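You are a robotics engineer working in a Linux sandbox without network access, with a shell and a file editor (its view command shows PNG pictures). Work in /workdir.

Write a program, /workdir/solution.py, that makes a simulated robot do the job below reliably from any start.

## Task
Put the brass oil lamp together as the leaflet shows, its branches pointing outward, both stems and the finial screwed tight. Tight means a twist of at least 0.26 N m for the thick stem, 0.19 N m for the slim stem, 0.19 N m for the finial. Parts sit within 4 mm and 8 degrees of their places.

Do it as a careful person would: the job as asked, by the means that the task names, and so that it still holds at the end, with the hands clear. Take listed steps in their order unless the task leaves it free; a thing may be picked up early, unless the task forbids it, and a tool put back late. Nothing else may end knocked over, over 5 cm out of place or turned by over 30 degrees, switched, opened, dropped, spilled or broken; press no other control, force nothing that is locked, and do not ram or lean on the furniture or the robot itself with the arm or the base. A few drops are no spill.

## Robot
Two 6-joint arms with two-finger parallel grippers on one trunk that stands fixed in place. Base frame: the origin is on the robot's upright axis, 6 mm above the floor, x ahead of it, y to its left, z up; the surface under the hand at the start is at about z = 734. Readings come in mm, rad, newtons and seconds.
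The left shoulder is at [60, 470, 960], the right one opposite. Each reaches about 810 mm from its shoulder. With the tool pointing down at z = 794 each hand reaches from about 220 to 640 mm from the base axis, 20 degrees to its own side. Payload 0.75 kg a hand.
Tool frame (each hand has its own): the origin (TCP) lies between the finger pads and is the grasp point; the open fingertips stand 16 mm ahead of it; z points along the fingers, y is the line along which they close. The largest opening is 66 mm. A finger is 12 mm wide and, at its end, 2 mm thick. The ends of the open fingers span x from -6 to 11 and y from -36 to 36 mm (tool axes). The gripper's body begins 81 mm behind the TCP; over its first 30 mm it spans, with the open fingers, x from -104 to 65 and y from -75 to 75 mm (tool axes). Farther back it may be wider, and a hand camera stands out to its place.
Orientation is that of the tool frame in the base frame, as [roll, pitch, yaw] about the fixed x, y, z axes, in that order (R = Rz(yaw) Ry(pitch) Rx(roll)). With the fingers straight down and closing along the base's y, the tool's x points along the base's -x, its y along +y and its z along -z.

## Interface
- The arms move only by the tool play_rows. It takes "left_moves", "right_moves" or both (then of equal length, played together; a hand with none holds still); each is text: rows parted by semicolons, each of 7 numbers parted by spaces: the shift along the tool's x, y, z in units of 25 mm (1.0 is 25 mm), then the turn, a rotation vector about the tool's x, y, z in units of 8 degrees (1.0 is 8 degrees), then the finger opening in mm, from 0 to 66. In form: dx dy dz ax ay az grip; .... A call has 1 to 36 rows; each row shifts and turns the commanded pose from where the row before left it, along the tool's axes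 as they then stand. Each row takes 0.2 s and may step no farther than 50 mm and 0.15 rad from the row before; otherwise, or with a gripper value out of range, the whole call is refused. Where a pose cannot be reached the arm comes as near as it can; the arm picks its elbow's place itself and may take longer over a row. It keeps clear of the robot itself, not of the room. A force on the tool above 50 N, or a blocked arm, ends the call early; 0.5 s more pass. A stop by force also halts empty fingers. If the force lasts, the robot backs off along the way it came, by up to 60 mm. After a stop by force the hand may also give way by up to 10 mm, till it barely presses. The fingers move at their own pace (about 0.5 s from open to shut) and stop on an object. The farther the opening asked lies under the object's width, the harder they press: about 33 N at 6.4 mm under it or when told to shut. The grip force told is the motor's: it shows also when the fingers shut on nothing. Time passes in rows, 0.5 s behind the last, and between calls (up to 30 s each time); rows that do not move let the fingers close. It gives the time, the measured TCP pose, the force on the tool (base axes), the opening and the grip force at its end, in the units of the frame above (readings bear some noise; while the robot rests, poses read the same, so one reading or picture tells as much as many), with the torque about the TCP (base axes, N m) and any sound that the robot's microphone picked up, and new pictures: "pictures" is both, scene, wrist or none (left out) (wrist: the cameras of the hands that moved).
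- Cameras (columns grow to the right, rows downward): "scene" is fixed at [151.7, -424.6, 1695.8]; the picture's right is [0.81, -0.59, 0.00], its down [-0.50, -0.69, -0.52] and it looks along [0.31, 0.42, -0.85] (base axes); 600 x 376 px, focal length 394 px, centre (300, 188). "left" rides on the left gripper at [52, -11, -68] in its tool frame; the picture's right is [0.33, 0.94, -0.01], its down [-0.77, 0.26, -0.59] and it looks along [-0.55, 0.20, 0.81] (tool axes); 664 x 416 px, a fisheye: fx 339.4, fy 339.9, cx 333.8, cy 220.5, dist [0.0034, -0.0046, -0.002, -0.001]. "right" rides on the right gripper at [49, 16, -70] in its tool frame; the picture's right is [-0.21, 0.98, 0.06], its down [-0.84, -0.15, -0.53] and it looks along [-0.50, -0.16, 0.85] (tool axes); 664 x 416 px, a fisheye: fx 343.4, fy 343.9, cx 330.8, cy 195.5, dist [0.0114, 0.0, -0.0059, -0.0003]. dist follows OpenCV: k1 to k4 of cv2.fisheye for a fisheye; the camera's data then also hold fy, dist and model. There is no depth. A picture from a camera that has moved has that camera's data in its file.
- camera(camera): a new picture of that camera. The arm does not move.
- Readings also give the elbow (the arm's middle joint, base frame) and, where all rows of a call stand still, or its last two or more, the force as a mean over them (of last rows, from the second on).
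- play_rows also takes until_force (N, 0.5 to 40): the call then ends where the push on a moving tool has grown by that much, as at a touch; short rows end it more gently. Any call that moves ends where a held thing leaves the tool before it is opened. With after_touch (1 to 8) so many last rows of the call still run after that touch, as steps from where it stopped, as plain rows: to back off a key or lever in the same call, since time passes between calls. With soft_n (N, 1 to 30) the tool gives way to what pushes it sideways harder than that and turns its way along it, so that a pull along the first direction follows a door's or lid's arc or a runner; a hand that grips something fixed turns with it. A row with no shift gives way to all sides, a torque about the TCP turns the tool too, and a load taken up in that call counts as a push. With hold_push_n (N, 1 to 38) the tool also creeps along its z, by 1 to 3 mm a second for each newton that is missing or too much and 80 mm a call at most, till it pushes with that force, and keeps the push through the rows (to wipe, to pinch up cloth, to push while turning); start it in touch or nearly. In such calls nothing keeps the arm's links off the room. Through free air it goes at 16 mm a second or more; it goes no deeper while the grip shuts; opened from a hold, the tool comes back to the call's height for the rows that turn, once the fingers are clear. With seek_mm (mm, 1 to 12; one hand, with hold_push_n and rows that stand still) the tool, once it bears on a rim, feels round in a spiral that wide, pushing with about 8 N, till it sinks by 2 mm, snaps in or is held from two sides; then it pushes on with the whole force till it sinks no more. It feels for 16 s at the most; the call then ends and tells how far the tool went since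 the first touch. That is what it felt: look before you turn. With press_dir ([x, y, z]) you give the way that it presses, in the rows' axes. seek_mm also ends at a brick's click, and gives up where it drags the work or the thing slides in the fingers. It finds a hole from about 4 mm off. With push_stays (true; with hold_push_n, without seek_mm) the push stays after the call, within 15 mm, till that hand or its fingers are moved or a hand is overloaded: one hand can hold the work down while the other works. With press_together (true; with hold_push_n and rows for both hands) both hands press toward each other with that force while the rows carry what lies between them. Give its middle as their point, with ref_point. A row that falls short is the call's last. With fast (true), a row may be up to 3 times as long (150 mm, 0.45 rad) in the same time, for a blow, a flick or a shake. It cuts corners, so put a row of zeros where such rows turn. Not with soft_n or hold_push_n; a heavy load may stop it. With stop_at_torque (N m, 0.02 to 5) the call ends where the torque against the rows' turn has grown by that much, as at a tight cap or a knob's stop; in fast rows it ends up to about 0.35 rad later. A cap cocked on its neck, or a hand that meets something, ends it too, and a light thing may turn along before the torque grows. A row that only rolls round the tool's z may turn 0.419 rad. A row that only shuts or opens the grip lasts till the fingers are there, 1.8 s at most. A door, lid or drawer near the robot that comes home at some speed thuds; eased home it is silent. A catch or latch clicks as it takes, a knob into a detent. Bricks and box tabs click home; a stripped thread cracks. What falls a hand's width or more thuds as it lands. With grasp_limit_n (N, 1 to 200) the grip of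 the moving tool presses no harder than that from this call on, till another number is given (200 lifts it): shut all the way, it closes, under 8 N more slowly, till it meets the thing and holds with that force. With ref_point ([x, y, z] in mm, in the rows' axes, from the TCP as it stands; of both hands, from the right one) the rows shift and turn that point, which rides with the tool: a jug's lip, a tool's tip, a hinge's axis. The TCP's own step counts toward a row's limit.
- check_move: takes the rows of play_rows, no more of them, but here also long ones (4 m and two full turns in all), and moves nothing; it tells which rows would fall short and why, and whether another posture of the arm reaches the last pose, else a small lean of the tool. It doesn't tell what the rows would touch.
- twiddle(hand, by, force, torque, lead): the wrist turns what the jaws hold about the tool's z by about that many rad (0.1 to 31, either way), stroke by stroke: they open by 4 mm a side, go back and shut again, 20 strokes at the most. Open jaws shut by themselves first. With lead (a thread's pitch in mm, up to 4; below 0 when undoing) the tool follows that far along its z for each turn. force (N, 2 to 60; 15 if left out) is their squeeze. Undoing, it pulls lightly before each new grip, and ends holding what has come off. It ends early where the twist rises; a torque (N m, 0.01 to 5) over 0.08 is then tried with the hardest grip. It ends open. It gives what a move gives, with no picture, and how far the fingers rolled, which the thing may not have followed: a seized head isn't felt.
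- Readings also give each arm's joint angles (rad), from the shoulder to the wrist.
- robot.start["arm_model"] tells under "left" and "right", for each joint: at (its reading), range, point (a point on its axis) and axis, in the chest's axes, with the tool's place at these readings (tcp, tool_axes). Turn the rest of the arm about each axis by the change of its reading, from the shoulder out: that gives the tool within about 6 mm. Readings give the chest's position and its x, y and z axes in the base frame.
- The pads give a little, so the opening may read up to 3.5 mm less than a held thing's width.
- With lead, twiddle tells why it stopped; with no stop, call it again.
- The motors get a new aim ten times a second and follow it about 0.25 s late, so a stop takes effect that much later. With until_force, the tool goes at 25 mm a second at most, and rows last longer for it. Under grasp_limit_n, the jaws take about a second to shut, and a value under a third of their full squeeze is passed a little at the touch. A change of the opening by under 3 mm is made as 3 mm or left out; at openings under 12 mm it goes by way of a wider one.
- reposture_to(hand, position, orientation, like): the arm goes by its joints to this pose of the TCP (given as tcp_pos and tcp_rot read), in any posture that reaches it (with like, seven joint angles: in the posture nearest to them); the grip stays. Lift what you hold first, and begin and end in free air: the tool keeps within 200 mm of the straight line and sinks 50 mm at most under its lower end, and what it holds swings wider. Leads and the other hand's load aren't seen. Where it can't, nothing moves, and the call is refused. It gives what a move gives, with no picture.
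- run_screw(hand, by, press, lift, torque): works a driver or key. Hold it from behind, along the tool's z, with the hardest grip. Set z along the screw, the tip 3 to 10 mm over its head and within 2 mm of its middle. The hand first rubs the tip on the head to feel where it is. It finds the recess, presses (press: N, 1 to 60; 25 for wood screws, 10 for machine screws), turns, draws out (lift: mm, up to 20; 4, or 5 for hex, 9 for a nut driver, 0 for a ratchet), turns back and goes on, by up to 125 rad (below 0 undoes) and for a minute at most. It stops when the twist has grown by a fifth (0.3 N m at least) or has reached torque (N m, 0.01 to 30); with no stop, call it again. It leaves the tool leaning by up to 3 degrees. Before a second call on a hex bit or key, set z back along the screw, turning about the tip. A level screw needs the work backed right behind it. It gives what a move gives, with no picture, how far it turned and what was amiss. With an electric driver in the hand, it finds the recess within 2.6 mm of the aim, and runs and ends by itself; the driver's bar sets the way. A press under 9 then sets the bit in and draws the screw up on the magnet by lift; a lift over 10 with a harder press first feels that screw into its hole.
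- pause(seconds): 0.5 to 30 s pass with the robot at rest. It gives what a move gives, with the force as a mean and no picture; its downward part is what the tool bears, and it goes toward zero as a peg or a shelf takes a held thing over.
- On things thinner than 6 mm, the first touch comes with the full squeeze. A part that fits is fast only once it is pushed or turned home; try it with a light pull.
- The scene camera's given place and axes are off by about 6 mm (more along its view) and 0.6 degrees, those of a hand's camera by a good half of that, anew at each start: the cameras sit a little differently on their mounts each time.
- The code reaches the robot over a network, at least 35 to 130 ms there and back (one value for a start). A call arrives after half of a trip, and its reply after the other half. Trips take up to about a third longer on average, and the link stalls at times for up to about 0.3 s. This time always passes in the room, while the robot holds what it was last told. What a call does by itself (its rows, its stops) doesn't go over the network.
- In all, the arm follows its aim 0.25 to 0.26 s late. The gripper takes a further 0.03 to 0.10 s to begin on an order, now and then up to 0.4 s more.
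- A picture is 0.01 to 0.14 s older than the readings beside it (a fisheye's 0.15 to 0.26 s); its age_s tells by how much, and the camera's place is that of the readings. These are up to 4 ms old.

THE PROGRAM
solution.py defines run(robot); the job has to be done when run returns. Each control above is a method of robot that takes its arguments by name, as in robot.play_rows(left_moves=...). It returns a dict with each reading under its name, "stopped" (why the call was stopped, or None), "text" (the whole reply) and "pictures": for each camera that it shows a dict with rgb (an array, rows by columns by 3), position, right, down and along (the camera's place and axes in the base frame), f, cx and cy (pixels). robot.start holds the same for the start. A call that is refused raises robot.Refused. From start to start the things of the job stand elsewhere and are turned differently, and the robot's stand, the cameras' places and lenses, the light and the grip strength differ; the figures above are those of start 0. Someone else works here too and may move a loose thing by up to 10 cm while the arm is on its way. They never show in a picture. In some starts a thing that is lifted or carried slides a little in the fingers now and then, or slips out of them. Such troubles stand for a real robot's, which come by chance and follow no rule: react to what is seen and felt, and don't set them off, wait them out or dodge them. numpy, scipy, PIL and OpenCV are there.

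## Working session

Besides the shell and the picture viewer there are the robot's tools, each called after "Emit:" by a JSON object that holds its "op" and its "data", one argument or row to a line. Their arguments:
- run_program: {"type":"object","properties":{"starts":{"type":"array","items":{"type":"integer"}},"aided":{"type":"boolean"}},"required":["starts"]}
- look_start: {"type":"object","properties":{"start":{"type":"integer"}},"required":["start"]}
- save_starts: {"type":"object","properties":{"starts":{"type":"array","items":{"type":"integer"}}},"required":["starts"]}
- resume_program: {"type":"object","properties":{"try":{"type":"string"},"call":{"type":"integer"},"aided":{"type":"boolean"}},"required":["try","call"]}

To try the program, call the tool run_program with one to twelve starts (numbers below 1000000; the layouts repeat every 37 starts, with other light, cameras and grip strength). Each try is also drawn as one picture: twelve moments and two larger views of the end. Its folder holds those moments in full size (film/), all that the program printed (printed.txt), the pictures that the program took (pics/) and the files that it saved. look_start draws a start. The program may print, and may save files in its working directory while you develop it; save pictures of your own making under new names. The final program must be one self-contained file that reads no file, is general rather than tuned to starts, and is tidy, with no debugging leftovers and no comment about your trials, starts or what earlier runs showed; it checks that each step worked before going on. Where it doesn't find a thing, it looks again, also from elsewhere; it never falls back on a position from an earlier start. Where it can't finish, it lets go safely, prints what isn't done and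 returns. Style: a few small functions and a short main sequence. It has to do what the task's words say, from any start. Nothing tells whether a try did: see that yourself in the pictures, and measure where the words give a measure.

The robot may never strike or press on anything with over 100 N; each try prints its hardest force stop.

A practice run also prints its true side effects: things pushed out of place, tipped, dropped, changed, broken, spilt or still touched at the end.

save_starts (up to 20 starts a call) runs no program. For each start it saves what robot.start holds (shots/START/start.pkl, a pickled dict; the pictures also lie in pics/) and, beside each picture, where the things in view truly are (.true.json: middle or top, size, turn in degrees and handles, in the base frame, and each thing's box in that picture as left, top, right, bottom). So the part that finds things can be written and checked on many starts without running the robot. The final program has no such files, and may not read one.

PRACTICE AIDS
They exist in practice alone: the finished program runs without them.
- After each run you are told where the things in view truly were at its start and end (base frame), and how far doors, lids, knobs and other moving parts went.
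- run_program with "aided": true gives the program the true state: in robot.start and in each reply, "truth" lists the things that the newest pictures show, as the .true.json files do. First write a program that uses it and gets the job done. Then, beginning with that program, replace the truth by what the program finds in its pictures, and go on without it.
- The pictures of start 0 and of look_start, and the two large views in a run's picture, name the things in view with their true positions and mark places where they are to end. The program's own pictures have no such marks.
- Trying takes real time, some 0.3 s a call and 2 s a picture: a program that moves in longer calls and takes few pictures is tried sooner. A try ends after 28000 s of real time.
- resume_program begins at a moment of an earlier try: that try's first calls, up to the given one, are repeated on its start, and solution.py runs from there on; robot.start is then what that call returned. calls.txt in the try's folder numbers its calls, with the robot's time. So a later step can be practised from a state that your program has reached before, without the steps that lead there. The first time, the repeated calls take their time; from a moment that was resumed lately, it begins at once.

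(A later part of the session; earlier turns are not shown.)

```bash
cd /workdir && wc -l src/*.py && cat src/l_lamp.py
```

```text
  108 src/a_math.py
  236 src/b_arm.py
  195 src/c_shapes.py
  122 src/d_view.py
   86 src/e_calibrate.py
  156 src/f_find.py
  119 src/g_world.py
  154 src/h_motion.py
  268 src/i_plan.py
  173 src/j_watch.py
  134 src/k_hands.py
  269 src/l_lamp.py
 2020 total
# ---------------------------------------------------------------- building the lamp


def place_foot(world):
    """Slides the foot, which is too heavy to lift, to where both arms can work on it, and returns it once it is there."""
    world.lamp.clear()
    search(world, 'foot')
    foot = world.loose('foot')[0]
    world.site = lamp_spot(world, foot) if world.site is None else world.site
    arm = world.nearest((world.site + foot.middle) / 2)
    park(world, world.other(arm))
    views = examine(world, arm, foot)
    way = (world.site - foot.middle) * [1, 1, 0]
    if norm(way) > 14 + 4 * world.doubt:
        return drag(world, arm, foot, way, views)
    world.lamp.append(foot)
    return foot


def sight(world, arm, seat, views):
    """Measures the lamp and the held part together, and tells whether the views show the one and the other."""
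    views = [*views, snap(world, arm)]
    part = arm.carried()
    measure(world, views, [seat.carrier], ([part], arm.tool, IN_HAND))
    debug('  in hand', to_twist(inv(arm.tool) @ part.pose @ inv(arm.held.pose)), 'off', to_twist(inv(seat.home(part)) @ part.pose)[:5], 'like %.2f %.2f' % tuple(likeness(p, views, [part, *world.parts]) for p in (part, seat.carrier)), 'lamp', world.lamp[0].pose[:3, 3])  # DEV
    keep_fit(world, views, part)  # DEV
    seen = likeness(part, views, world.parts) >= 0
    if seen:
        arm.held.pose = inv(arm.tool) @ part.pose
    return max(likeness(mounted, views, [part, *world.parts]) for mounted in world.lamp) > 0.2, seen


def aim(world, arm, seat, home):
    """Holds a part over its seat while the other hand's camera watches from the side, and tells the tool's pose that seats it."""
    helper = world.other(arm)
    arm.slide(shift((seat.depth + 18) * Z + 8 * seat.outward) @ home, 8)
    lamp_seen, part_seen = sight(world, arm, seat, watch(world, helper, seat, arm.carried(), 2))
    if not lamp_seen:
        spot_lamp(world, watch(world, helper, seat, seat.carrier, 2))
        raise Trouble('the lamp is not where it was')
    home = seat.home(arm.carried()) @ inv(arm.held.pose)
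    if not part_seen or np.isinf(access(world, arm, home[None], arm.width + 4, 3)):
        raise Trouble(f'the {seat.name} has shifted in the hand')
    return home


def lower(arm, seat, home):
    """Lowers the held part onto its seat. A thread that catches may stop the arm with its jerk."""
    shape = arm.held.shape
    try:
        arm.slide(shift((seat.depth + 12) * Z) @ home, 3)
        arm.creep(shift((seat.depth - 1) * Z) @ home, apply(arm.held.pose, shape.skin[:, 2].min() * Z))
        arm.sink(seat.depth, 3)
        debug('  sunk', (arm.tool - home)[:3, 3], 'lean %.0f' % np.degrees(np.arccos(-0.9999 * home[2, 2])))  # DEV
        for push in 7, 10:
            *aside, left = (arm.tool - home)[:3, 3]
            if shape.name not in TIGHT and 1.5 < left < seat.depth - 2 and np.hypot(*aside) < seat.leeway:
                arm.wiggle(left, push)
                debug('  wiggled', (arm.tool - home)[:3, 3])  # DEV
    except Trouble:
        if arm.has_lost_hold:
            raise
        arm.give_way()


def is_home(arm, seat, home):
    """Whether the held part is on its seat or on the start of its thread, which for the finial is the stud's very tip."""
    seen, felt = (arm.carried().pose - seat.pose)[:3, 3], (arm.tool - home)[:3, 3]
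    height = (seen[2] + felt[2]) / 2
    if max(norm(seen[:2]), norm(felt[:2])) > seat.leeway or height < -4:
        return False
    if seat.name not in TIGHT:
        return height < 3
    return height < seat.depth + 4 and (seat.name != 'finial' and height < 0.7 * seat.depth or arm.is_fast())


def insert(world, arm):
    """Brings the held part onto a free seat, and returns that."""
    seats, tools, costs = seat_options(world, arm, arm.held.shape, hold(arm), 2)
    best = np.unravel_index(costs.argmin(), costs.shape)
    seat, home = seats[best[0]], tools[best]
    come_to(world, arm, shift((seat.depth + 20) * Z) @ home, unit(Z + 3 * seat.outward), 20)
    for attempt in range(4):
        home = shift(world.chance.normal(0, 0.4 * attempt, 3) * [1, 1, 0]) @ aim(world, arm, seat, home)
        lower(arm, seat, home)
        sight(world, arm, seat, [snap(world, world.other(arm))])
        if is_home(arm, seat, home):
            return seat
        arm.slide(shift((seat.depth + 20 - (arm.tool - home)[2, 3]) * Z) @ arm.tool, 8)
    raise Trouble(f'the {seat.name} does not go onto its seat')


def inspect(world, part):
    """Tells how high a part of the lamp sits over its seat. If it is not there, it counts as loose again."""
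    arm, seat, views = world.builder, part.seat, []
    park(world, world.other(arm))
    for count in 2, 1:
        part.pose = seat.home(part)
        views = watch(world, arm, seat, part, count, views)
        spot_lamp(world, views)
        measure(world, views, [seat.carrier], ([part], part.pose, ANYWHERE / 2))
        off, score = to_twist(inv(seat.home(part)) @ part.pose), likeness(part, views, world.parts)
        debug('  inspect', part.name, off, round(score, 2), 'lamp', world.lamp[0].pose[:3, 3])  # DEV
        keep_fit(world, views)  # DEV
        if score > 0.1 and norm(off[:2]) < 3.5 and norm(off[3:5]) < 0.14 and off[2] < 3 + seat.depth * (part.name in TIGHT):
            part.pose = seat.home(part)
            return off[2]
    world.lamp.remove(part)
    raise Trouble(f'the {part.name} does not sit on its seat')


def grip_upright(world, part, roll):
    """Closes the nearer hand from above on a part of the lamp, its wrist rolled about so far."""
    arm, table = world.builder, grasps(part.shape)
    options = table[:, table.cost[0].argmin()].copy()
    options.pose, options.opening = shift(3 * Z) @ options.pose, OPEN
    grasp = options[np.abs(arm.inverse(part.pose @ options.pose)[:, 5] * arm.signs[5] - roll).argmin()]
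    park(world, world.other(arm))
    come_to(world, arm, part.pose @ grasp.pose, Z, 60)
    close_on(world, arm, part, grasp)
    return arm, (part.pose @ grasp.pose)[2, 3]


def tighten(arm, needed, idle):
    """Turns on, pressing the lamp onto the table so that it stays behind, and tells whether the torque was reached."""
    torques = []
    for push in 4, 10, 18, 10:
        arm.twist(0.15, push)
        torques.append(np.mean([arm.twist(0.02, push) for _ in range(4)]) - idle)
        debug('  tighten', push, round(torques[-1], 2), round(idle, 2))  # DEV
        if not 0.1 < torques[-1] < needed + 0.09:
            break
    return max(torques) > needed


def screw(world, part):
    """Screws a part of the lamp down in strokes until it is tight."""
    arm, height = grip_upright(world, part, -ROLL_RANGE)
    width, torques = arm.width, [0.1] * 3
    for _ in range(18):
        places = []
        while arm.roll < ROLL_RANGE - 0.5:
            torques.append(arm.twist(0.6, 3))
            places.append(arm.tool[:3, 3])
            if torques[-1] > np.median(torques) + 0.13 and arm.roll < ROLL_RANGE - 0.5:
                debug('  stroke', np.array(torques[-len(places):]))  # DEV
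                if tighten(arm, TIGHT[part.name], np.median(torques)):
                    return let_go(world, arm, OPEN)
        debug('  stroke', np.array(torques[-len(places):]), np.mean(places, 0), np.ptp(places, axis=0), arm.width)  # DEV
        axis = np.array([*np.mean(places, 0)[:2], height])
        arm.give_way()
        arm.jaws(OPEN)
        arm.slide(frame(axis + 12 * Z, -Z, arm.tool[:3, 1]))
        arm.twist(-ROLL_RANGE - arm.roll, free=True)
        arm.creep(frame(axis, -Z, arm.tool[:3, 1]), step=3)
        arm.jaws(0)
        if abs(arm.width - width) > 3:
            raise Trouble(f'the {part.name} has left its stud')
    raise Trouble(f'the {part.name} does not get tight')


def turn_lamp(world):
    """Turns the lamp by its slim stem if the hub's sockets lie awkwardly for the arm."""
    arm, hub, stem = world.builder, *world.lamp[3:]
    angle = (np.pi / 4 - socket_bearing(world, hub.pose)) % (np.pi / 2)
    if abs(angle - np.pi / 4) < 0.35:
        grip_upright(world, stem, 0)
        arm.twist(angle)
        let_go(world, arm, OPEN)
        for part in world.lamp:
            part.pose = shift(stem.middle) @ turn(2, -angle) @ shift(-stem.middle) @ part.pose
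        spot_lamp(world, watch(world, arm, hub.seat, hub, 2))
        debug('  turned', round(angle, 2), np.arctan2(*((hub.middle - arm.shoulder) @ hub.pose[:3, :2])[::-1]) % (np.pi / 2))  # DEV


def can_seat(world, arm, name):
    return arm.held.name == name and len(seatable(world, arm, arm.held.shape, hold(arm), 2))


def mount(world, name):
    """Takes a part to its seat and returns it or, if it can't get there as it is held, takes it to a better place."""
    if world.lamp[-1].name == 'slim stem' and not world.doubt:
        turn_lamp(world)
    arm = fetch(world, name)
    for _ in range(2):
        if arm.held.name == name and not can_seat(world, arm, name) and (plan := plan_handover(world, arm, arm.held.shape, hold(arm))):
            arm = hand_over(world, arm, *plan[1:])
    if not can_seat(world, arm, name):
        return set_down(world, arm)
    seat = insert(world, arm)
    part = let_go(world, arm, arm.grasp.opening)
    part.seat = seat
    world.lamp.append(part)
    return part


def secure(world, part):
    """Makes sure that a part sits on its seat, and screws it tight if it has a thread."""
    if part.seat:
        inspect(world, part)
    if part.name in TIGHT:
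        screw(world, part)
        if inspect(world, part) > 2.5:
            raise Trouble(f'the {part.name} is not down yet')


def free_hands(world):
    """After a trouble, sets down what the hands still hold and notes where they lost something."""
    for arm in sorted(world.arms, key=lambda arm: bool(arm.held)):
        if arm.has_lost_hold:
            world.lost.append(arm.tool[:3, 3])
            arm.held = None
        if arm.held:
            retreat(world, arm, Z)
            set_down(world, arm)
        elif arm.grip < OPEN:
            let_go(world, arm, min(arm.width + 12, OPEN))
        elif clearance(world, arm, arm.q) < 12:
            retreat(world, arm, -arm.tool[:3, 2])
    if world.doubt:
        for arm in world.chance.permutation(world.arms):
            park(world, arm)


def put_in_place(world, name, part=None):
    """Does one step of the leaflet, anew after each trouble, and tells whether it worked."""
    for attempt in range(14):
        world.doubt = attempt // 2
        checkpoint(world, name)  # DEV
        try:
            free_hands(world)
            if part not in world.lamp:
                on_site = len(world.lamp) > 1 or any(norm((foot.middle - world.site)[:2]) < 45 for foot in world.lamp)
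                part = mount(world, name) if on_site else place_foot(world)
            if part in world.lamp and part.name == name:
                secure(world, part)
                return True
        except (Trouble, ValueError) as trouble:
            print(f'{name}: {trouble}; trying again')
            on_trouble(world)  # DEV
    return False


LEAFLET = ['foot', 'drip dish', 'thick stem', 'hub', 'slim stem', *['branch'] * 4, *['cup'] * 4, 'spouted dish', 'finial']


def build(world):
    for step, name in enumerate(LEAFLET):
        if not put_in_place(world, name):
            return print('Not done:', ', '.join(LEAFLET[step:]))
    if not all(put_in_place(world, 'cup', part) for part in list(world.lamp) if part.name == 'cup'):
        print('Not done: a cup has come off again')


def clear_hands(world):
    for _ in range(3):
        try:
            free_hands(world)
            return [park(world, arm) for arm in world.arms]
        except Trouble as trouble:
            print(f'The hands are not clear yet: {trouble}')


def run(robot):
    world = find_bench(robot)
    if world is None:
        return print('Not done:', ', '.join(LEAFLET))
    build(world)
    clear_hands(world)
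```

```bash
cd /workdir && cat src/a_math.py src/b_arm.py
```

```text
import collections
import copy
import functools
import itertools

import cv2
import numpy as np
from scipy import ndimage
from scipy.linalg import block_diag
from scipy.spatial.distance import cdist
from scipy.spatial.transform import Rotation

# ---------------------------------------------------------------- geometry (mm, rad)

X, Y, Z = np.eye(3)
inv = np.linalg.inv


class Trouble(Exception):
    """A step did not go as planned."""


def chunks(rows, size):
    return np.array_split(rows, len(rows) // size + 1)


def dot(a, b):
    return np.einsum('...i,...i', a, b)


def norm(v):
    return np.sqrt(dot(v, v))


def unit(v):
    v = np.asarray(v, float)
    return v / (norm(v)[..., None] + 1e-12)


def pose(rotation=np.eye(3), at=(0, 0, 0)):
    rotation, at = np.asarray(rotation), np.asarray(at)
    T = np.zeros(np.broadcast_shapes(rotation.shape[:-2], at.shape[:-1]) + (4, 4))
    T[..., :3, :3], T[..., :3, 3], T[..., 3, 3] = rotation, at, 1
    return T


def shift(by):
    return pose(at=by)


def turn(axis, angle):
    """Poses turned about the coordinate axis 0, 1 or 2."""
    T = pose(at=np.zeros(np.shape(angle) + (3,)))
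    i, j = (axis + 1) % 3, (axis + 2) % 3
    T[..., i, i] = T[..., j, j] = np.cos(angle)
    T[..., j, i], T[..., i, j] = np.sin(angle), -np.sin(angle)
    return T


def from_twist(v):
    v = np.array(v, float)
    return pose(Rotation.from_rotvec(v[..., 3:]).as_matrix(), v[..., :3])


def to_twist(T):
    return np.concatenate([T[..., :3, 3], Rotation.from_matrix(T[..., :3, :3]).as_rotvec()], -1)


def frame(at, z, y):
    """Poses with the given z axis and a y axis as near to y as can be."""
    z = unit(z)
    x = unit(np.cross(y, z))
    return pose(np.stack(np.broadcast_arrays(x, np.cross(z, x), z), -1), at)


def apply(T, points):
    """Points (n, 3) moved by one pose or by each of many."""
    points = np.asarray(points, float)
    if points.ndim == 1:
        return T[..., :3, :3] @ points + T[..., :3, 3]
    return points @ np.swapaxes(T[..., :3, :3], -1, -2) + T[..., None, :3, 3]


def between(A, B, step, angle=0.09):
    """Poses on the straight way from A (left out) to B."""
    v = to_twist(inv(A) @ B)
    n = int(np.ceil(max(norm(v[:3]) / step, norm(v[3:]) / angle, 1e-6)))
    return A @ from_twist(np.arange(1, n + 1)[:, None] / n * v)


def grid(*axes):
    return np.stack(np.meshgrid(*axes, indexing='ij'), -1).reshape(-1, len(axes))


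def circle(n):
    return np.arange(n) * 2 * np.pi / n


def cheapest(found):
    return min(found, key=lambda pair: pair[0])[1]


def spread_out(points, count):
    """Some of the points, far from each other, the first of them near their middle."""
    chosen = [points[norm(points - points.mean(0)).argmin()]]
    while len(chosen) < count:
        chosen.append(points[norm(points[:, None] - chosen).min(1).argmax()])
    return np.array(chosen)
# ---------------------------------------------------------------- the arms

JOINT_AXES = (2, 1, 1, 2, 1, 2)
LINKS = ((0, 0, 0), (0, 0, 0), (59.55, 0, 300), (0, 0, 200), (0, 0, 100), (0, 0, 199.7))
JOINT_LOW = np.array([-1.75, -1.0, 0.36, -2.3, 0.2, -2.95])
JOINT_HIGH = np.array([1.75, 1.19, 2.7, 2.3, 2.14, 2.95])
PARK = np.array([0, 0, 1.7, 0, 1.4, 0])
OPEN = 66
PLAY = np.array([3.5, 10, 6, 2, 2, 5]) * 1e-3
SOFTNESS = 1e-3 / np.array([100, 265, 227, 70, 70, 10])
SAG = np.array([0, 2.7, 2.1, 8, 8, 30]) * 1e-6
LINK_WEIGHTS = ((1, (20, 0, 200), 7.8), (2, (0, 0, 120), 3.9), (3, (0, 0, 50), 3.9),
                (4, (0, 0, 50), 2.0), (5, (-10, 0, -100), 5.9))


class Kinematics:
    """One arm's links, with the errors of its joint readings, base and camera mount."""

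    def __init__(self, name):
        self.name = name
        side = -1 if name == 'left' else 1
        self.signs = np.array([side, 1, 1, side, 1, side])
        self.shoulder = np.array([60, -470 * side, 960.0])
        self.set_errors(np.zeros(18))

    def set_errors(self, errors):
        self.errors = errors
        self.base = shift(self.shoulder) @ from_twist(errors[12:])

    def frames(self, q, true=True):
        T = self.base if true else shift(self.shoulder)
        q = (q + self.errors[:6] * true) * self.signs
        out = []
        for k in range(6):
            step = turn(JOINT_AXES[k], q[..., k])
            step[..., :3, 3] = LINKS[k]
            T = T @ step
            out.append(T)
        return out

    def forward(self, q, true=True):
        return self.frames(q, true)[-1]

    def inverse(self, T, true=True):
        """Joint readings for tool poses; NaN beyond the reach."""
        T = inv(self.base if true else shift(self.shoulder)) @ T
        wrist = T[..., :3, 3] - LINKS[5][2] * T[..., :3, 2]
        upper, lower, crook = np.hypot(59.55, 300), 300, np.arctan2(59.55, 300)
        with np.errstate(invalid='ignore'):
            bend = np.arccos((norm(wrist) ** 2 - upper ** 2 - lower ** 2) / (2 * upper * lower))
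        yaw = np.arctan2(wrist[..., 1], wrist[..., 0])
        lift = np.arccos(wrist[..., 2] / norm(wrist)) - crook
        lift = lift - np.arctan2(lower * np.sin(bend), upper + lower * np.cos(bend))
        M = turn(1, -lift - bend - crook) @ turn(2, -yaw) @ T
        twist, pitch = np.arctan2(M[..., 1, 2], M[..., 0, 2]), np.arccos(np.clip(M[..., 2, 2], -1, 1))
        M = turn(1, -pitch) @ turn(2, -twist) @ M
        q = np.stack([yaw, lift, bend + crook, twist, pitch, np.arctan2(M[..., 1, 0], M[..., 0, 0])], -1)
        return q * self.signs - self.errors[:6] * true

    def jacobian(self, q, link=5, point=(0, 0, 0)):
        """Shift and turn of a point on a link for each joint's turn: (..., joint, 6)."""
        frames = self.frames(q)
        at = apply(frames[link], point)
        rows = []
        for k, T in enumerate(frames):
            axis = T[..., :3, JOINT_AXES[k]] * self.signs[k] * (k <= link)
            rows.append(np.concatenate([np.cross(axis, at - T[..., :3, 3]), axis], -1))
        return np.stack(rows, -2)


def in_range(q, slack=0):
    return ((q > JOINT_LOW - slack) & (q < JOINT_HIGH + slack)).all(-1)


class Arm(Kinematics):
    """Drives one soft arm, aiming ahead of its sag, its load and its joints' friction."""

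    def __init__(self, name, robot):
        super().__init__(name)
        self.robot = robot
        self.read(robot.start)
        picture = robot.start['pictures'][name]
        self.lens, self.told_mount = Lens(picture), inv(self.told) @ camera_pose(picture)
        self.grip, self.held, self.grasp = OPEN, None, None
        self.lean = np.zeros(6)
        self.relax()

    def read(self, reply):
        get = lambda key: reply[f'{self.name}_{key}']
        self.told = pose(Rotation.from_euler('xyz', get('tcp_rot')).as_matrix(), get('tcp_pos'))
        coarse, fine = np.delete(get('joint angles'), 2), self.inverse(self.told, False)
        self.q = fine if np.abs(fine - coarse).max() < 0.01 else coarse
        self.width, self.torque = get('gripper_width'), np.array(get('wrist_torque'))
        return reply

    @property
    def tool(self):
        return self.forward(self.q)

    @property
    def mount(self):
        return self.told_mount @ from_twist(self.errors[6:12])

    @property
    def has_lost_hold(self):
        return self.held and self.width < self.grasp.width - 3

    def carried(self):
        """The held part, placed in the room."""
        return Part(self.held.shape, self.tool @ self.held.pose)

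    def lead(self, q, push=0.0):
        """How far the joints' aim has to lie from q for the arm to stay there and push down."""
        weight = sum(w * self.jacobian(q, link, at)[..., 2] for link, at, w in LINK_WEIGHTS)
        load = self.held.shape.weight if self.held else 0
        return SAG * weight + SOFTNESS * self.jacobian(q)[..., 2] * (load - push)

    def relax(self):
        """In free air the readings show where the aim is."""
        self.goal = self.q
        self.aim = self.q + self.lead(self.q) + PLAY * self.lean

    def play(self, aims, **options):
        poses = self.forward(np.vstack([self.aim, aims]), False)
        poses = np.concatenate([poses[:1], *(between(A, B, 48, 0.145) for A, B in zip(poses, poses[1:]))])
        steps = to_twist(inv(poses[:-1]) @ poses[1:]) / np.repeat([25, np.radians(8)], 3)
        rows = [' '.join(f'{v:.5f}' for v in (*step, self.grip)) for step in steps]
        self.aim = aims[-1]
        for first in range(0, len(rows), 36):
            moves = {self.name + '_moves': ';'.join(rows[first:first + 36])}
            try:
                reply = self.read(self.robot.play_rows(**moves, **options))
            except self.robot.Refused as refusal:
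                self.relax()
                raise Trouble(f'a move was refused ({refusal})')
            if reply['stopped'] or 'out of reach' in reply['text']:
                self.goal = self.aim = self.q
                raise Trouble(reply['stopped'] or 'out of reach')

    def follow(self, path, push=0.0, free=True, rest=1, **options):
        path = np.array(path)
        if np.isnan(path).any():
            raise Trouble('out of reach')
        aims = path + self.lead(path, np.reshape(push, (-1, 1)))
        for aim, q in zip(aims, path):
            self.lean = np.clip(self.lean + (q - self.goal) / 0.0015, -1, 1)
            self.goal = q
            aim += PLAY * self.lean
        self.play(np.vstack([aims] + [aims[-1]] * rest), **options)
        if free and norm((self.tool - self.forward(self.goal))[:3, 3]) > 30:
            self.give_way()
            self.relax()
            raise Trouble('the arm is held up')
        if free:
            self.relax()

    def give_way(self):
        """Stays where the arm is, without pressing on anything."""
        self.goal, self.lean = self.q, np.zeros(6)
        self.follow([self.goal], free=False)

    def go(self, *waypoints):
        path, last = [], self.goal
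        for q in waypoints:
            probe = self.forward(np.linspace(last, q, 13))
            steps = to_twist(inv(probe[:-1]) @ probe[1:])
            count = 12 * max(norm(steps[:, :3]).max() / 35, norm(steps[:, 3:]).max() / 0.115)
            path.extend(np.linspace(last, q, int(count) + 2)[1:])
            last = q
        self.follow(path)

    def slide(self, T, step=15, **options):
        self.follow(self.inverse(between(self.forward(self.goal), T, step)), **options)

    def jaws(self, width, **options):
        self.grip = width
        self.play(np.array([self.aim] * 2), **options)

    def picture(self):
        self.read(self.robot.pause(seconds=0.5))
        return View(self, self.robot.camera(camera=self.name)['pictures'][self.name])

    def creep(self, T, point=(0, 0, 0), step=2.5):
        """Goes on to T in short steps; the wrist keeps a point of the tool on its line."""
        start, target = apply(self.tool, point), apply(T, point)
        way = -Z if abs(unit(target - start)[2]) > 0.93 else T[:3, 2]
        count = max(1, int(round((target - start) @ way / step)))
        trace = []  # DEV
        for left in range(count, 0, -1):
            miss = target - apply(self.tool, point)
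            trace.append(-miss)  # DEV
            goal = self.inverse(shift(way * (miss @ way) / left) @ self.forward(self.goal))
            across = np.eye(3) - np.outer(way, way)
            levers = across @ self.jacobian(self.q, point=point)[3:5, :3].T
            gain = max(0.45, 0.9 - 0.2 * (count - left))
            goal[3:5] += gain * np.linalg.solve(levers.T @ levers + 1000 * np.eye(2), levers.T @ miss)
            self.lean[np.abs(goal - self.goal) < 2e-4] = 0
            self.follow([goal], free=False, rest=0)
        debug('   creep', ' '.join('%.1f,%.1f,%.1f' % tuple(e) for e in trace[-1:] + [apply(self.tool, point) - target]))  # DEV

    def sink(self, depth, push):
        """Lowers the tool by a depth or till it is held up, and then lets what is under it bear its load and a push."""
        for _ in range(count := int(max(depth, 0) / 4) + 1):
            self.slide(shift(-depth / count * Z) @ self.forward(self.goal), free=False, rest=0)
            if (self.tool - self.forward(self.goal))[2, 3] > 4:
                break
        self.follow([self.goal], self.held.shape.weight + push, free=False)

    def wiggle(self, depth, push):
        """Pushes the held part down while rocking it, so that it doesn't stay wedged."""
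        angles, sizes = 0.8 * np.arange(18), 0.04 * np.sin(np.linspace(0, np.pi, 18))
        rocked = turn(0, sizes * np.cos(angles)) @ turn(1, sizes * np.sin(angles)) @ turn(2, sizes * np.sin(0.6 * angles))
        path = self.inverse(shift(-np.linspace(0, depth * Z, 18)) @ self.carried().pose @ rocked @ inv(self.held.pose))
        self.follow(path, self.held.shape.weight + push, free=False)

    def is_fast(self):
        """Turns the held part in a little, and tells whether it then withstands a light pull."""
        self.give_way()
        self.slide(self.carried().pose @ turn(2, -0.2) @ inv(self.held.pose), push=3, free=False)
        self.give_way()
        height, self.lean = self.tool[2, 3], np.clip(self.jacobian(self.q)[:, 2] / 50, -1, 1)
        self.follow([self.goal], -5, free=False)
        fast = self.tool[2, 3] < height + 1.2
        debug('  pulled', round(self.tool[2, 3] - height, 1))  # DEV
        self.give_way()
        return fast

    @property
    def roll(self):
        return self.goal[5] * self.signs[5]

    def twist(self, angle, push=0.0, free=False, rest=0):
        """Rolls the tool about its z, and tells the torque against that."""
        turned = self.goal + [0, 0, 0, 0, 0, angle * self.signs[5]]
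        self.follow(np.linspace(self.goal, turned, int(abs(angle) / 0.11) + 2)[1:], push, free, rest)
        return -self.torque @ self.told[:3, 2]
```

```bash
cd /workdir && cat src/j_watch.py src/k_hands.py
```

```text
# ---------------------------------------------------------------- keeping track of the parts

# Joint poses from which a hand's camera sees its half of the table from many sides.
SURVEY = np.array([
    (0.4, -0.1, 2.2, 0.1, 1.1, 0.0), (0.6, -0.3, 2.3, -0.3, 0.9, 0.8), (0.9, 0.8, 0.7, 0.2, 1.7, 1.0),
    (1.0, 0.9, 0.7, -0.5, 1.2, 2.7), (-0.1, 0.8, 0.9, 0.7, 1.8, 1.7), (0.1, 0.7, 1.1, 0.9, 1.8, 0.3),
    (0.3, 0.8, 1.0, -0.7, 1.8, -1.9), (0.6, 0.8, 0.9, -0.9, 1.6, -2.7), (0.8, 0.6, 1.0, -0.4, 1.1, -2.5),
    (0.5, 0.5, 1.4, 0.0, 0.7, -2.2), (0.4, 0.0, 2.1, 0.3, 0.9, -1.5)])
OUTER_SURVEY = np.array([(0.3, -0.1, 2.2, -0.5, 0.6, -1.5), (0, 0.6, 1.1, 0.2, 1.7, -2.7), (0, 0.6, 1.2, 0.7, 1.3, 2.4)])
IN_HAND = np.array([3, 1.5, 3, 0.03, 0.1, 0.04])
ON_TABLE = np.array([5, 5, 2, 0.006, 0.006, 0.15])
ON_SEAT = np.array([0.5, 0.6, 0.5, 0.03, 0.02, 0.02])
SEEN = 0.45


def tour(arm, poses, lift):
    for q in poses:
        arm.go(q + [0, -lift, lift, 0, 0, 0])
        yield arm.picture()


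def scan(arm, lift):
    """Views of an arm's half of the table, the last ones from as far out as its board leaves room for."""
    views = list(tour(arm, SURVEY, lift))
    arm.lens.learn_colours(views)
    _, y, _ = spot_board([view.classify() for view in views])
    views += [view.classify() for view in tour(arm, OUTER_SURVEY - [np.clip((abs(y) - 160) / 500, 0, 0.5), 0, 0, 0, 0, 0], lift)]
    arm.go(PARK)
    return views


def survey(arms, lift):
    """Looks over the table with both hands, calibrates the arms on it and finds the parts."""
    for arm in arms:
        arm.set_errors(np.zeros(18))
        arm.go(PARK)
    views = [view for arm in arms for view in scan(arm, lift)]
    bench, matched = calibrate(arms, views)
    debug('bench', bench, matched)  # DEV
    if matched < 0.2:
        raise Trouble('the boards were not found')
    for view in views:
        view.place()
    world = World(arms, bench, views)
    for view in views:
        world.screen(view)
        keep_view(world, view)  # DEV
    recognise(world, views, [200, -720], [800, 720])
    return world


def find_bench(robot):
    arms = [Arm(name, robot) for name in ('left', 'right')]
    for lift in 0, 0.12, 0.24:
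        try:
            return survey(arms, lift)
        except (Trouble, ValueError) as trouble:
            print(f'{trouble}; looking again from higher up')


def skin_of(*parts):
    return np.vstack([apply(part.pose, part.shape.balls[:12, :3]) for part in parts])


def forget_gone(world, views):
    """Drops the loose parts that the views show not to be in their place."""
    for part in world.loose():
        near = [view for view in views if view.share(part) > 0.7 and norm(view.eye - part.middle) < 300]
        if len(near) > 1 and likeness(part, near, world.parts) < 0.2 and refit(part, near, world.parts) < 0.35:
            debug('  gone', part)  # DEV
            world.parts.remove(part)


def comb(world, spot):
    """Looks at a spot from all sides and brings the world up to date around it."""
    arm = world.nearest(spot)
    park(world, world.other(arm))
    points = [*spot[:2], world.height + 30] + apply(turn(2, circle(8)), 40 * X)
    views = look_around(world, arm, points, 6, world.loose(), distances=(210, 280))
    forget_gone(world, views)
    recognise(world, views, spot[:2] - 170, spot[:2] + 170)


def search(world, name):
    """Looks for missing parts where one was lost and where stray brass showed, and for a needed one all over the table."""
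    hints, world.hints = world.hints, world.hints[:0]
    while len(hints) and len(world.lost) < 5:
        world.lost.insert(0, hints[::4][(cdist(hints[::4], hints) < 30).sum(1).argmax()])
        hints = hints[norm(hints - world.lost[0]) > 110]
    while world.lost and world.missing():
        comb(world, world.lost.pop())
    world.lost = []
    for spot in grid([380, 580], [0, -230, 230, -460, 460], [world.height]):
        if not world.loose(name):
            comb(world, spot)
    if not world.loose(name):
        raise Trouble(f'no {name} is to be seen')


def confirm(world, part, views):
    """Fits a loose part to close views, and forgets it if they don't all show it."""
    score = refit(part, views, world.parts)
    if part.name == 'branch':
        twin = Part(part.shape, part.pose @ shift(world.scale * np.array([73, 0, 5])) @ turn(1, np.pi))
        twin_score = refit(twin, views, set(world.parts) - {part})
        score, part.pose = (twin_score, twin.pose) if twin_score > score else (score, part.pose)
    elif part.pose[2, 2] > 0.997:
        part.pose = frame(part.middle, Z, part.pose[:3, 1]) @ shift(-part.shape.middle)
    debug('  confirm', part, round(score, 2), round(likeness(part, views[-1:], world.parts), 2))  # DEV
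    if score < SEEN or likeness(part, views[-1:], world.parts) < -0.1:
        world.parts.remove(part)
        world.lost.append(part.middle)
        raise Trouble(f'the {part.name} is not where it was')


def examine(world, arm, part):
    """Confirms a part in two close views, or in the best two of three."""
    agreement = lambda pair: refit(copy.copy(part), pair, set(world.parts) - {part})
    views = look_around(world, arm, skin_of(part), 2, [part])
    if agreement(views) < 0.7:
        views = max(itertools.combinations(look_around(world, arm, skin_of(part), 1, [part], views), 2), key=agreement)
    confirm(world, part, views)
    return views


def watch(world, arm, seat, part, count, taken=()):
    """Views from the side of a seat on the lamp and of the part that is meant for it."""
    points = np.vstack([skin_of(part), apply(seat.pose, grid([-6, 6], [-6, 6], [-8, 15]))])
    return look_around(world, arm, points, count, [seat.carrier, part], taken, slopes=(10, 22, 34), distances=(170, 215, 280))


def measure(world, views, rattling=(), *bodies):
    """Fits the lamp to views, and with it further bodies and those of some parts that have play in their seats."""
    foot, apart = world.lamp[0], [part for parts, *_ in bodies for part in parts]
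    foot.pose = frame(foot.pose[:3, 3], Z, foot.pose[:3, 1])
    lamp = [part for part in world.lamp if part not in apart]
    for part in lamp[1:]:
        part.pose = part.seat.home(part)
    settle([(lamp, foot.pose, ON_TABLE), *bodies], views, blurs=(4, 3, 2.4, 1.8, 1.3), most=60)
    own = [([part], part.pose, ON_SEAT) for part in rattling if part.name == 'branch']
    lamp = [part for part in lamp if all(part not in parts for parts, *_ in own)]
    settle([(lamp, foot.pose, ON_TABLE), *own, *bodies], views, blurs=(1.8, 1.3, 1, 0.7, 0.5, 0.5))


def move_lamp(world, views, T):
    move = T @ inv(world.lamp[0].pose)
    for part in world.lamp:
        part.pose = move @ part.pose
    measure(world, views)


def try_lamp(world, views, T):
    """Fits the lamp from a pose of its foot, turning it too, and tells how well it then agrees with the views, and its pose."""
    foot = world.lamp[0]
    move_lamp(world, views, T)
    turned = foot.pose @ turn(2, np.linspace(-0.8, 0.8, 17))
    lamps = [[Part(part.shape, T @ inv(foot.pose) @ part.pose) for part in world.lamp] for T in turned]
    scores = [sum(likeness(part, views, lamp) for part in lamp if part.shape.symmetry < 5) for lamp in lamps]
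    move_lamp(world, views, turned[np.argmax(scores)])
    return np.mean([likeness(part, views, world.parts) for part in world.lamp]), foot.pose


def spot_lamp(world, views):
    """Shifts and turns the lamp to where the views show it."""
    foot = world.lamp[0]
    points = np.vstack([apply(part.pose, part.shape.skin[:60] - part.shape.normals[:60]) for part in world.lamp[:5]])
    steps = grid(*[np.arange(-112, 113, 4)] * 2, [0])
    marks = np.array([at(view.marks, view.project(steps[:, None] + points)) for view in views])
    step = steps[np.argmax(np.minimum(marks, 3 * marks).mean((0, 2)) - norm(steps) / 1000)]
    tries = [try_lamp(world, views, T) for T in [foot.pose] * int(norm(step) > 5) + [shift(step) @ foot.pose]]
    len(tries) > 1 and debug('  spot', step, [round(score, 2) for score, _ in tries])  # DEV
    if tries[-1][0] < tries[0][0]:
        move_lamp(world, views, tries[0][1])
# ---------------------------------------------------------------- taking and leaving parts


def come_to(world, arm, T, way, least):
    travel(world, arm, arm.inverse(stand_off(world, arm, T, way, least)))


def let_go(world, arm, opening):
    """Opens the hand, which leaves its part to the world, and draws it back."""
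    part = arm.held and arm.carried()
    arm.held = None
    arm.give_way()
    arm.jaws(opening)
    world.parts += [part] if part else []
    retreat(world, arm, -arm.tool[:3, 2])
    arm.grip = OPEN
    return part


def close_on(world, arm, part, grasp):
    T, arm.grip = part.pose @ grasp.pose, grasp.opening
    arm.slide(T @ shift(-28 * Z), 8)
    arm.creep(T, 10 * Z, 4)
    arm.jaws(0)
    debug('  seize', arm.name, part, 'width', arm.width, round(grasp.width, 1), 'tool z', T[:3, 2], 'at', grasp.pose[:3, 3].round())  # DEV
    if not -3.5 < arm.width - grasp.width < 4.5:
        let_go(world, arm, grasp.opening)
        raise Trouble(f'the fingers missed the {part.name}')


def seize(world, arm, part, grasp, views):
    """Closes a hand on a part, after a last look that it is still there."""
    T = part.pose @ grasp.pose
    come_to(world, arm, T, -T[:3, 2], 60)
    confirm(world, part, [*views, snap(world, arm)])
    close_on(world, arm, part, grasp)
    world.parts.remove(part)
    held = inv(arm.tool) @ part.pose
    arm.held = Part(part.shape, shift(-(held @ grasp.pose)[1, 3] * Y) @ held)
    arm.grasp = grasp.copy()
    arm.grasp.width = arm.width


def pick(world, arm, part, grasp, views):
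    park(world, world.other(arm))
    seize(world, arm, part, grasp, views if views[0].arm is arm else examine(world, arm, part))
    retreat(world, arm, Z)


def set_down(world, arm):
    """Lowers the held part till it rests in a free place."""
    park(world, world.other(arm))
    rest = best_rest(world, arm, arm.carried(), hold(arm), 2)[2]
    if rest is None:
        raise Trouble(f'there is no place for the {arm.held.name}')
    come_to(world, arm, rest @ inv(arm.held.pose), Z, 30)
    part = arm.carried()
    settle([([part], arm.tool, IN_HAND / 2)], [snap(world, arm)])
    debug('  in hand', to_twist(inv(arm.tool) @ part.pose @ inv(arm.held.pose)))  # DEV
    arm.held.pose = inv(arm.tool) @ part.pose
    T = rest @ inv(arm.held.pose)
    arm.slide(shift(12 * Z) @ T, 8)
    arm.sink((arm.tool - T)[2, 3] + 1, 1)
    debug('  set down', (arm.tool - T)[:3, 3])  # DEV
    let_go(world, arm, arm.grasp.opening)


def drag(world, arm, part, way, views):
    """Slides a part by its stud over the table, which bears its weight."""
    options = grasps(part.shape, by_stud=True).ravel()
    ends = np.array([part.pose, shift(way) @ part.pose])[:, None] @ options.pose
    costs = access(world, arm, ends, options.opening, 3).sum(0) + np.nan_to_num(np.ptp(arm.inverse(ends), axis=0)).sum(-1)
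    options = best_first(options, costs - 2 * np.abs(ends[0, :, :3, 1] @ unit(way)))
    if not len(options):
        raise Trouble(f'the {part.name} cannot be grasped')
    seize(world, arm, part, options[0], views)
    target, held, arm.held = arm.tool[:3, 3] + way, arm.held, None
    try:
        for _ in range(3):
            arm.slide(shift((target - arm.tool[:3, 3]) * [1, 1, 0]) @ arm.forward(arm.goal), 8, free=False)
    finally:
        arm.held = held
        let_go(world, arm, OPEN)


def hand_over(world, giver, meeting, grasp):
    taker = world.other(giver)
    travel(world, giver, giver.inverse(meeting))
    part = giver.carried()
    world.parts.append(part)
    try:
        seize(world, taker, part, grasp, examine(world, taker, part))
    finally:
        world.parts = [other for other in world.parts if other is not part]
    giver.held = None
    let_go(world, giver, giver.grasp.opening)
    park(world, giver)
    return taker


def ways_to_take(world, part, squeeze_by):
    return {arm: found for arm in world.arms if len(found := pick_options(world, arm, part, squeeze_by))}


def in_the_way(world, wanted):
    """The loose parts that keep the hands from their best grasps on the wanted ones."""
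    bare = copy.copy(world)
    for part in wanted:
        bare.parts = [*world.lamp, part]
        for arm, options in ways_to_take(bare, part, 3).items():
            balls = arm_balls(arm, arm.inverse(part.pose @ options[0].pose), options[0].opening)
            yield from (other for other in world.loose() if other is not part and (other.distance(balls[:, :3]) < balls[:, 3] + 8).any())


def fetch(world, name):
    """Picks up a part that is about to roll away, else such a part, else one that lies in its way, and tells the arm."""
    search(world, name)
    wanted, teetering = world.loose(name), filter(world.teeters, world.loose())
    for parts, squeeze_by in (teetering, 0), (wanted, 0), (wanted, 3), (in_the_way(world, wanted), 3), (wanted, 6):
        ranked = [(min(found[0].cost for found in options.values()), part)
                  for part in parts if (options := ways_to_take(world, part, squeeze_by))]
        for _, part in sorted(ranked, key=lambda pair: pair[0]):
            arm = world.nearest(part.middle)
            park(world, world.other(arm))
            views = examine(world, arm, part)
            if plan := plan_pick(world, part, ways_to_take(world, part, squeeze_by), part.name == name):
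                pick(world, plan[0], part, plan[1], views)
                return plan[0]
    part = wanted[world.doubt % len(wanted)]
    arm = world.nearest(part.middle)
    views = examine(world, arm, part)
    if name in STUDS:
        drag(world, arm, part, 40 * unit((arm.shoulder - part.middle) * [1, 1, 0]), views)
    raise Trouble(f'the {name} could not be picked up where it lay')
```

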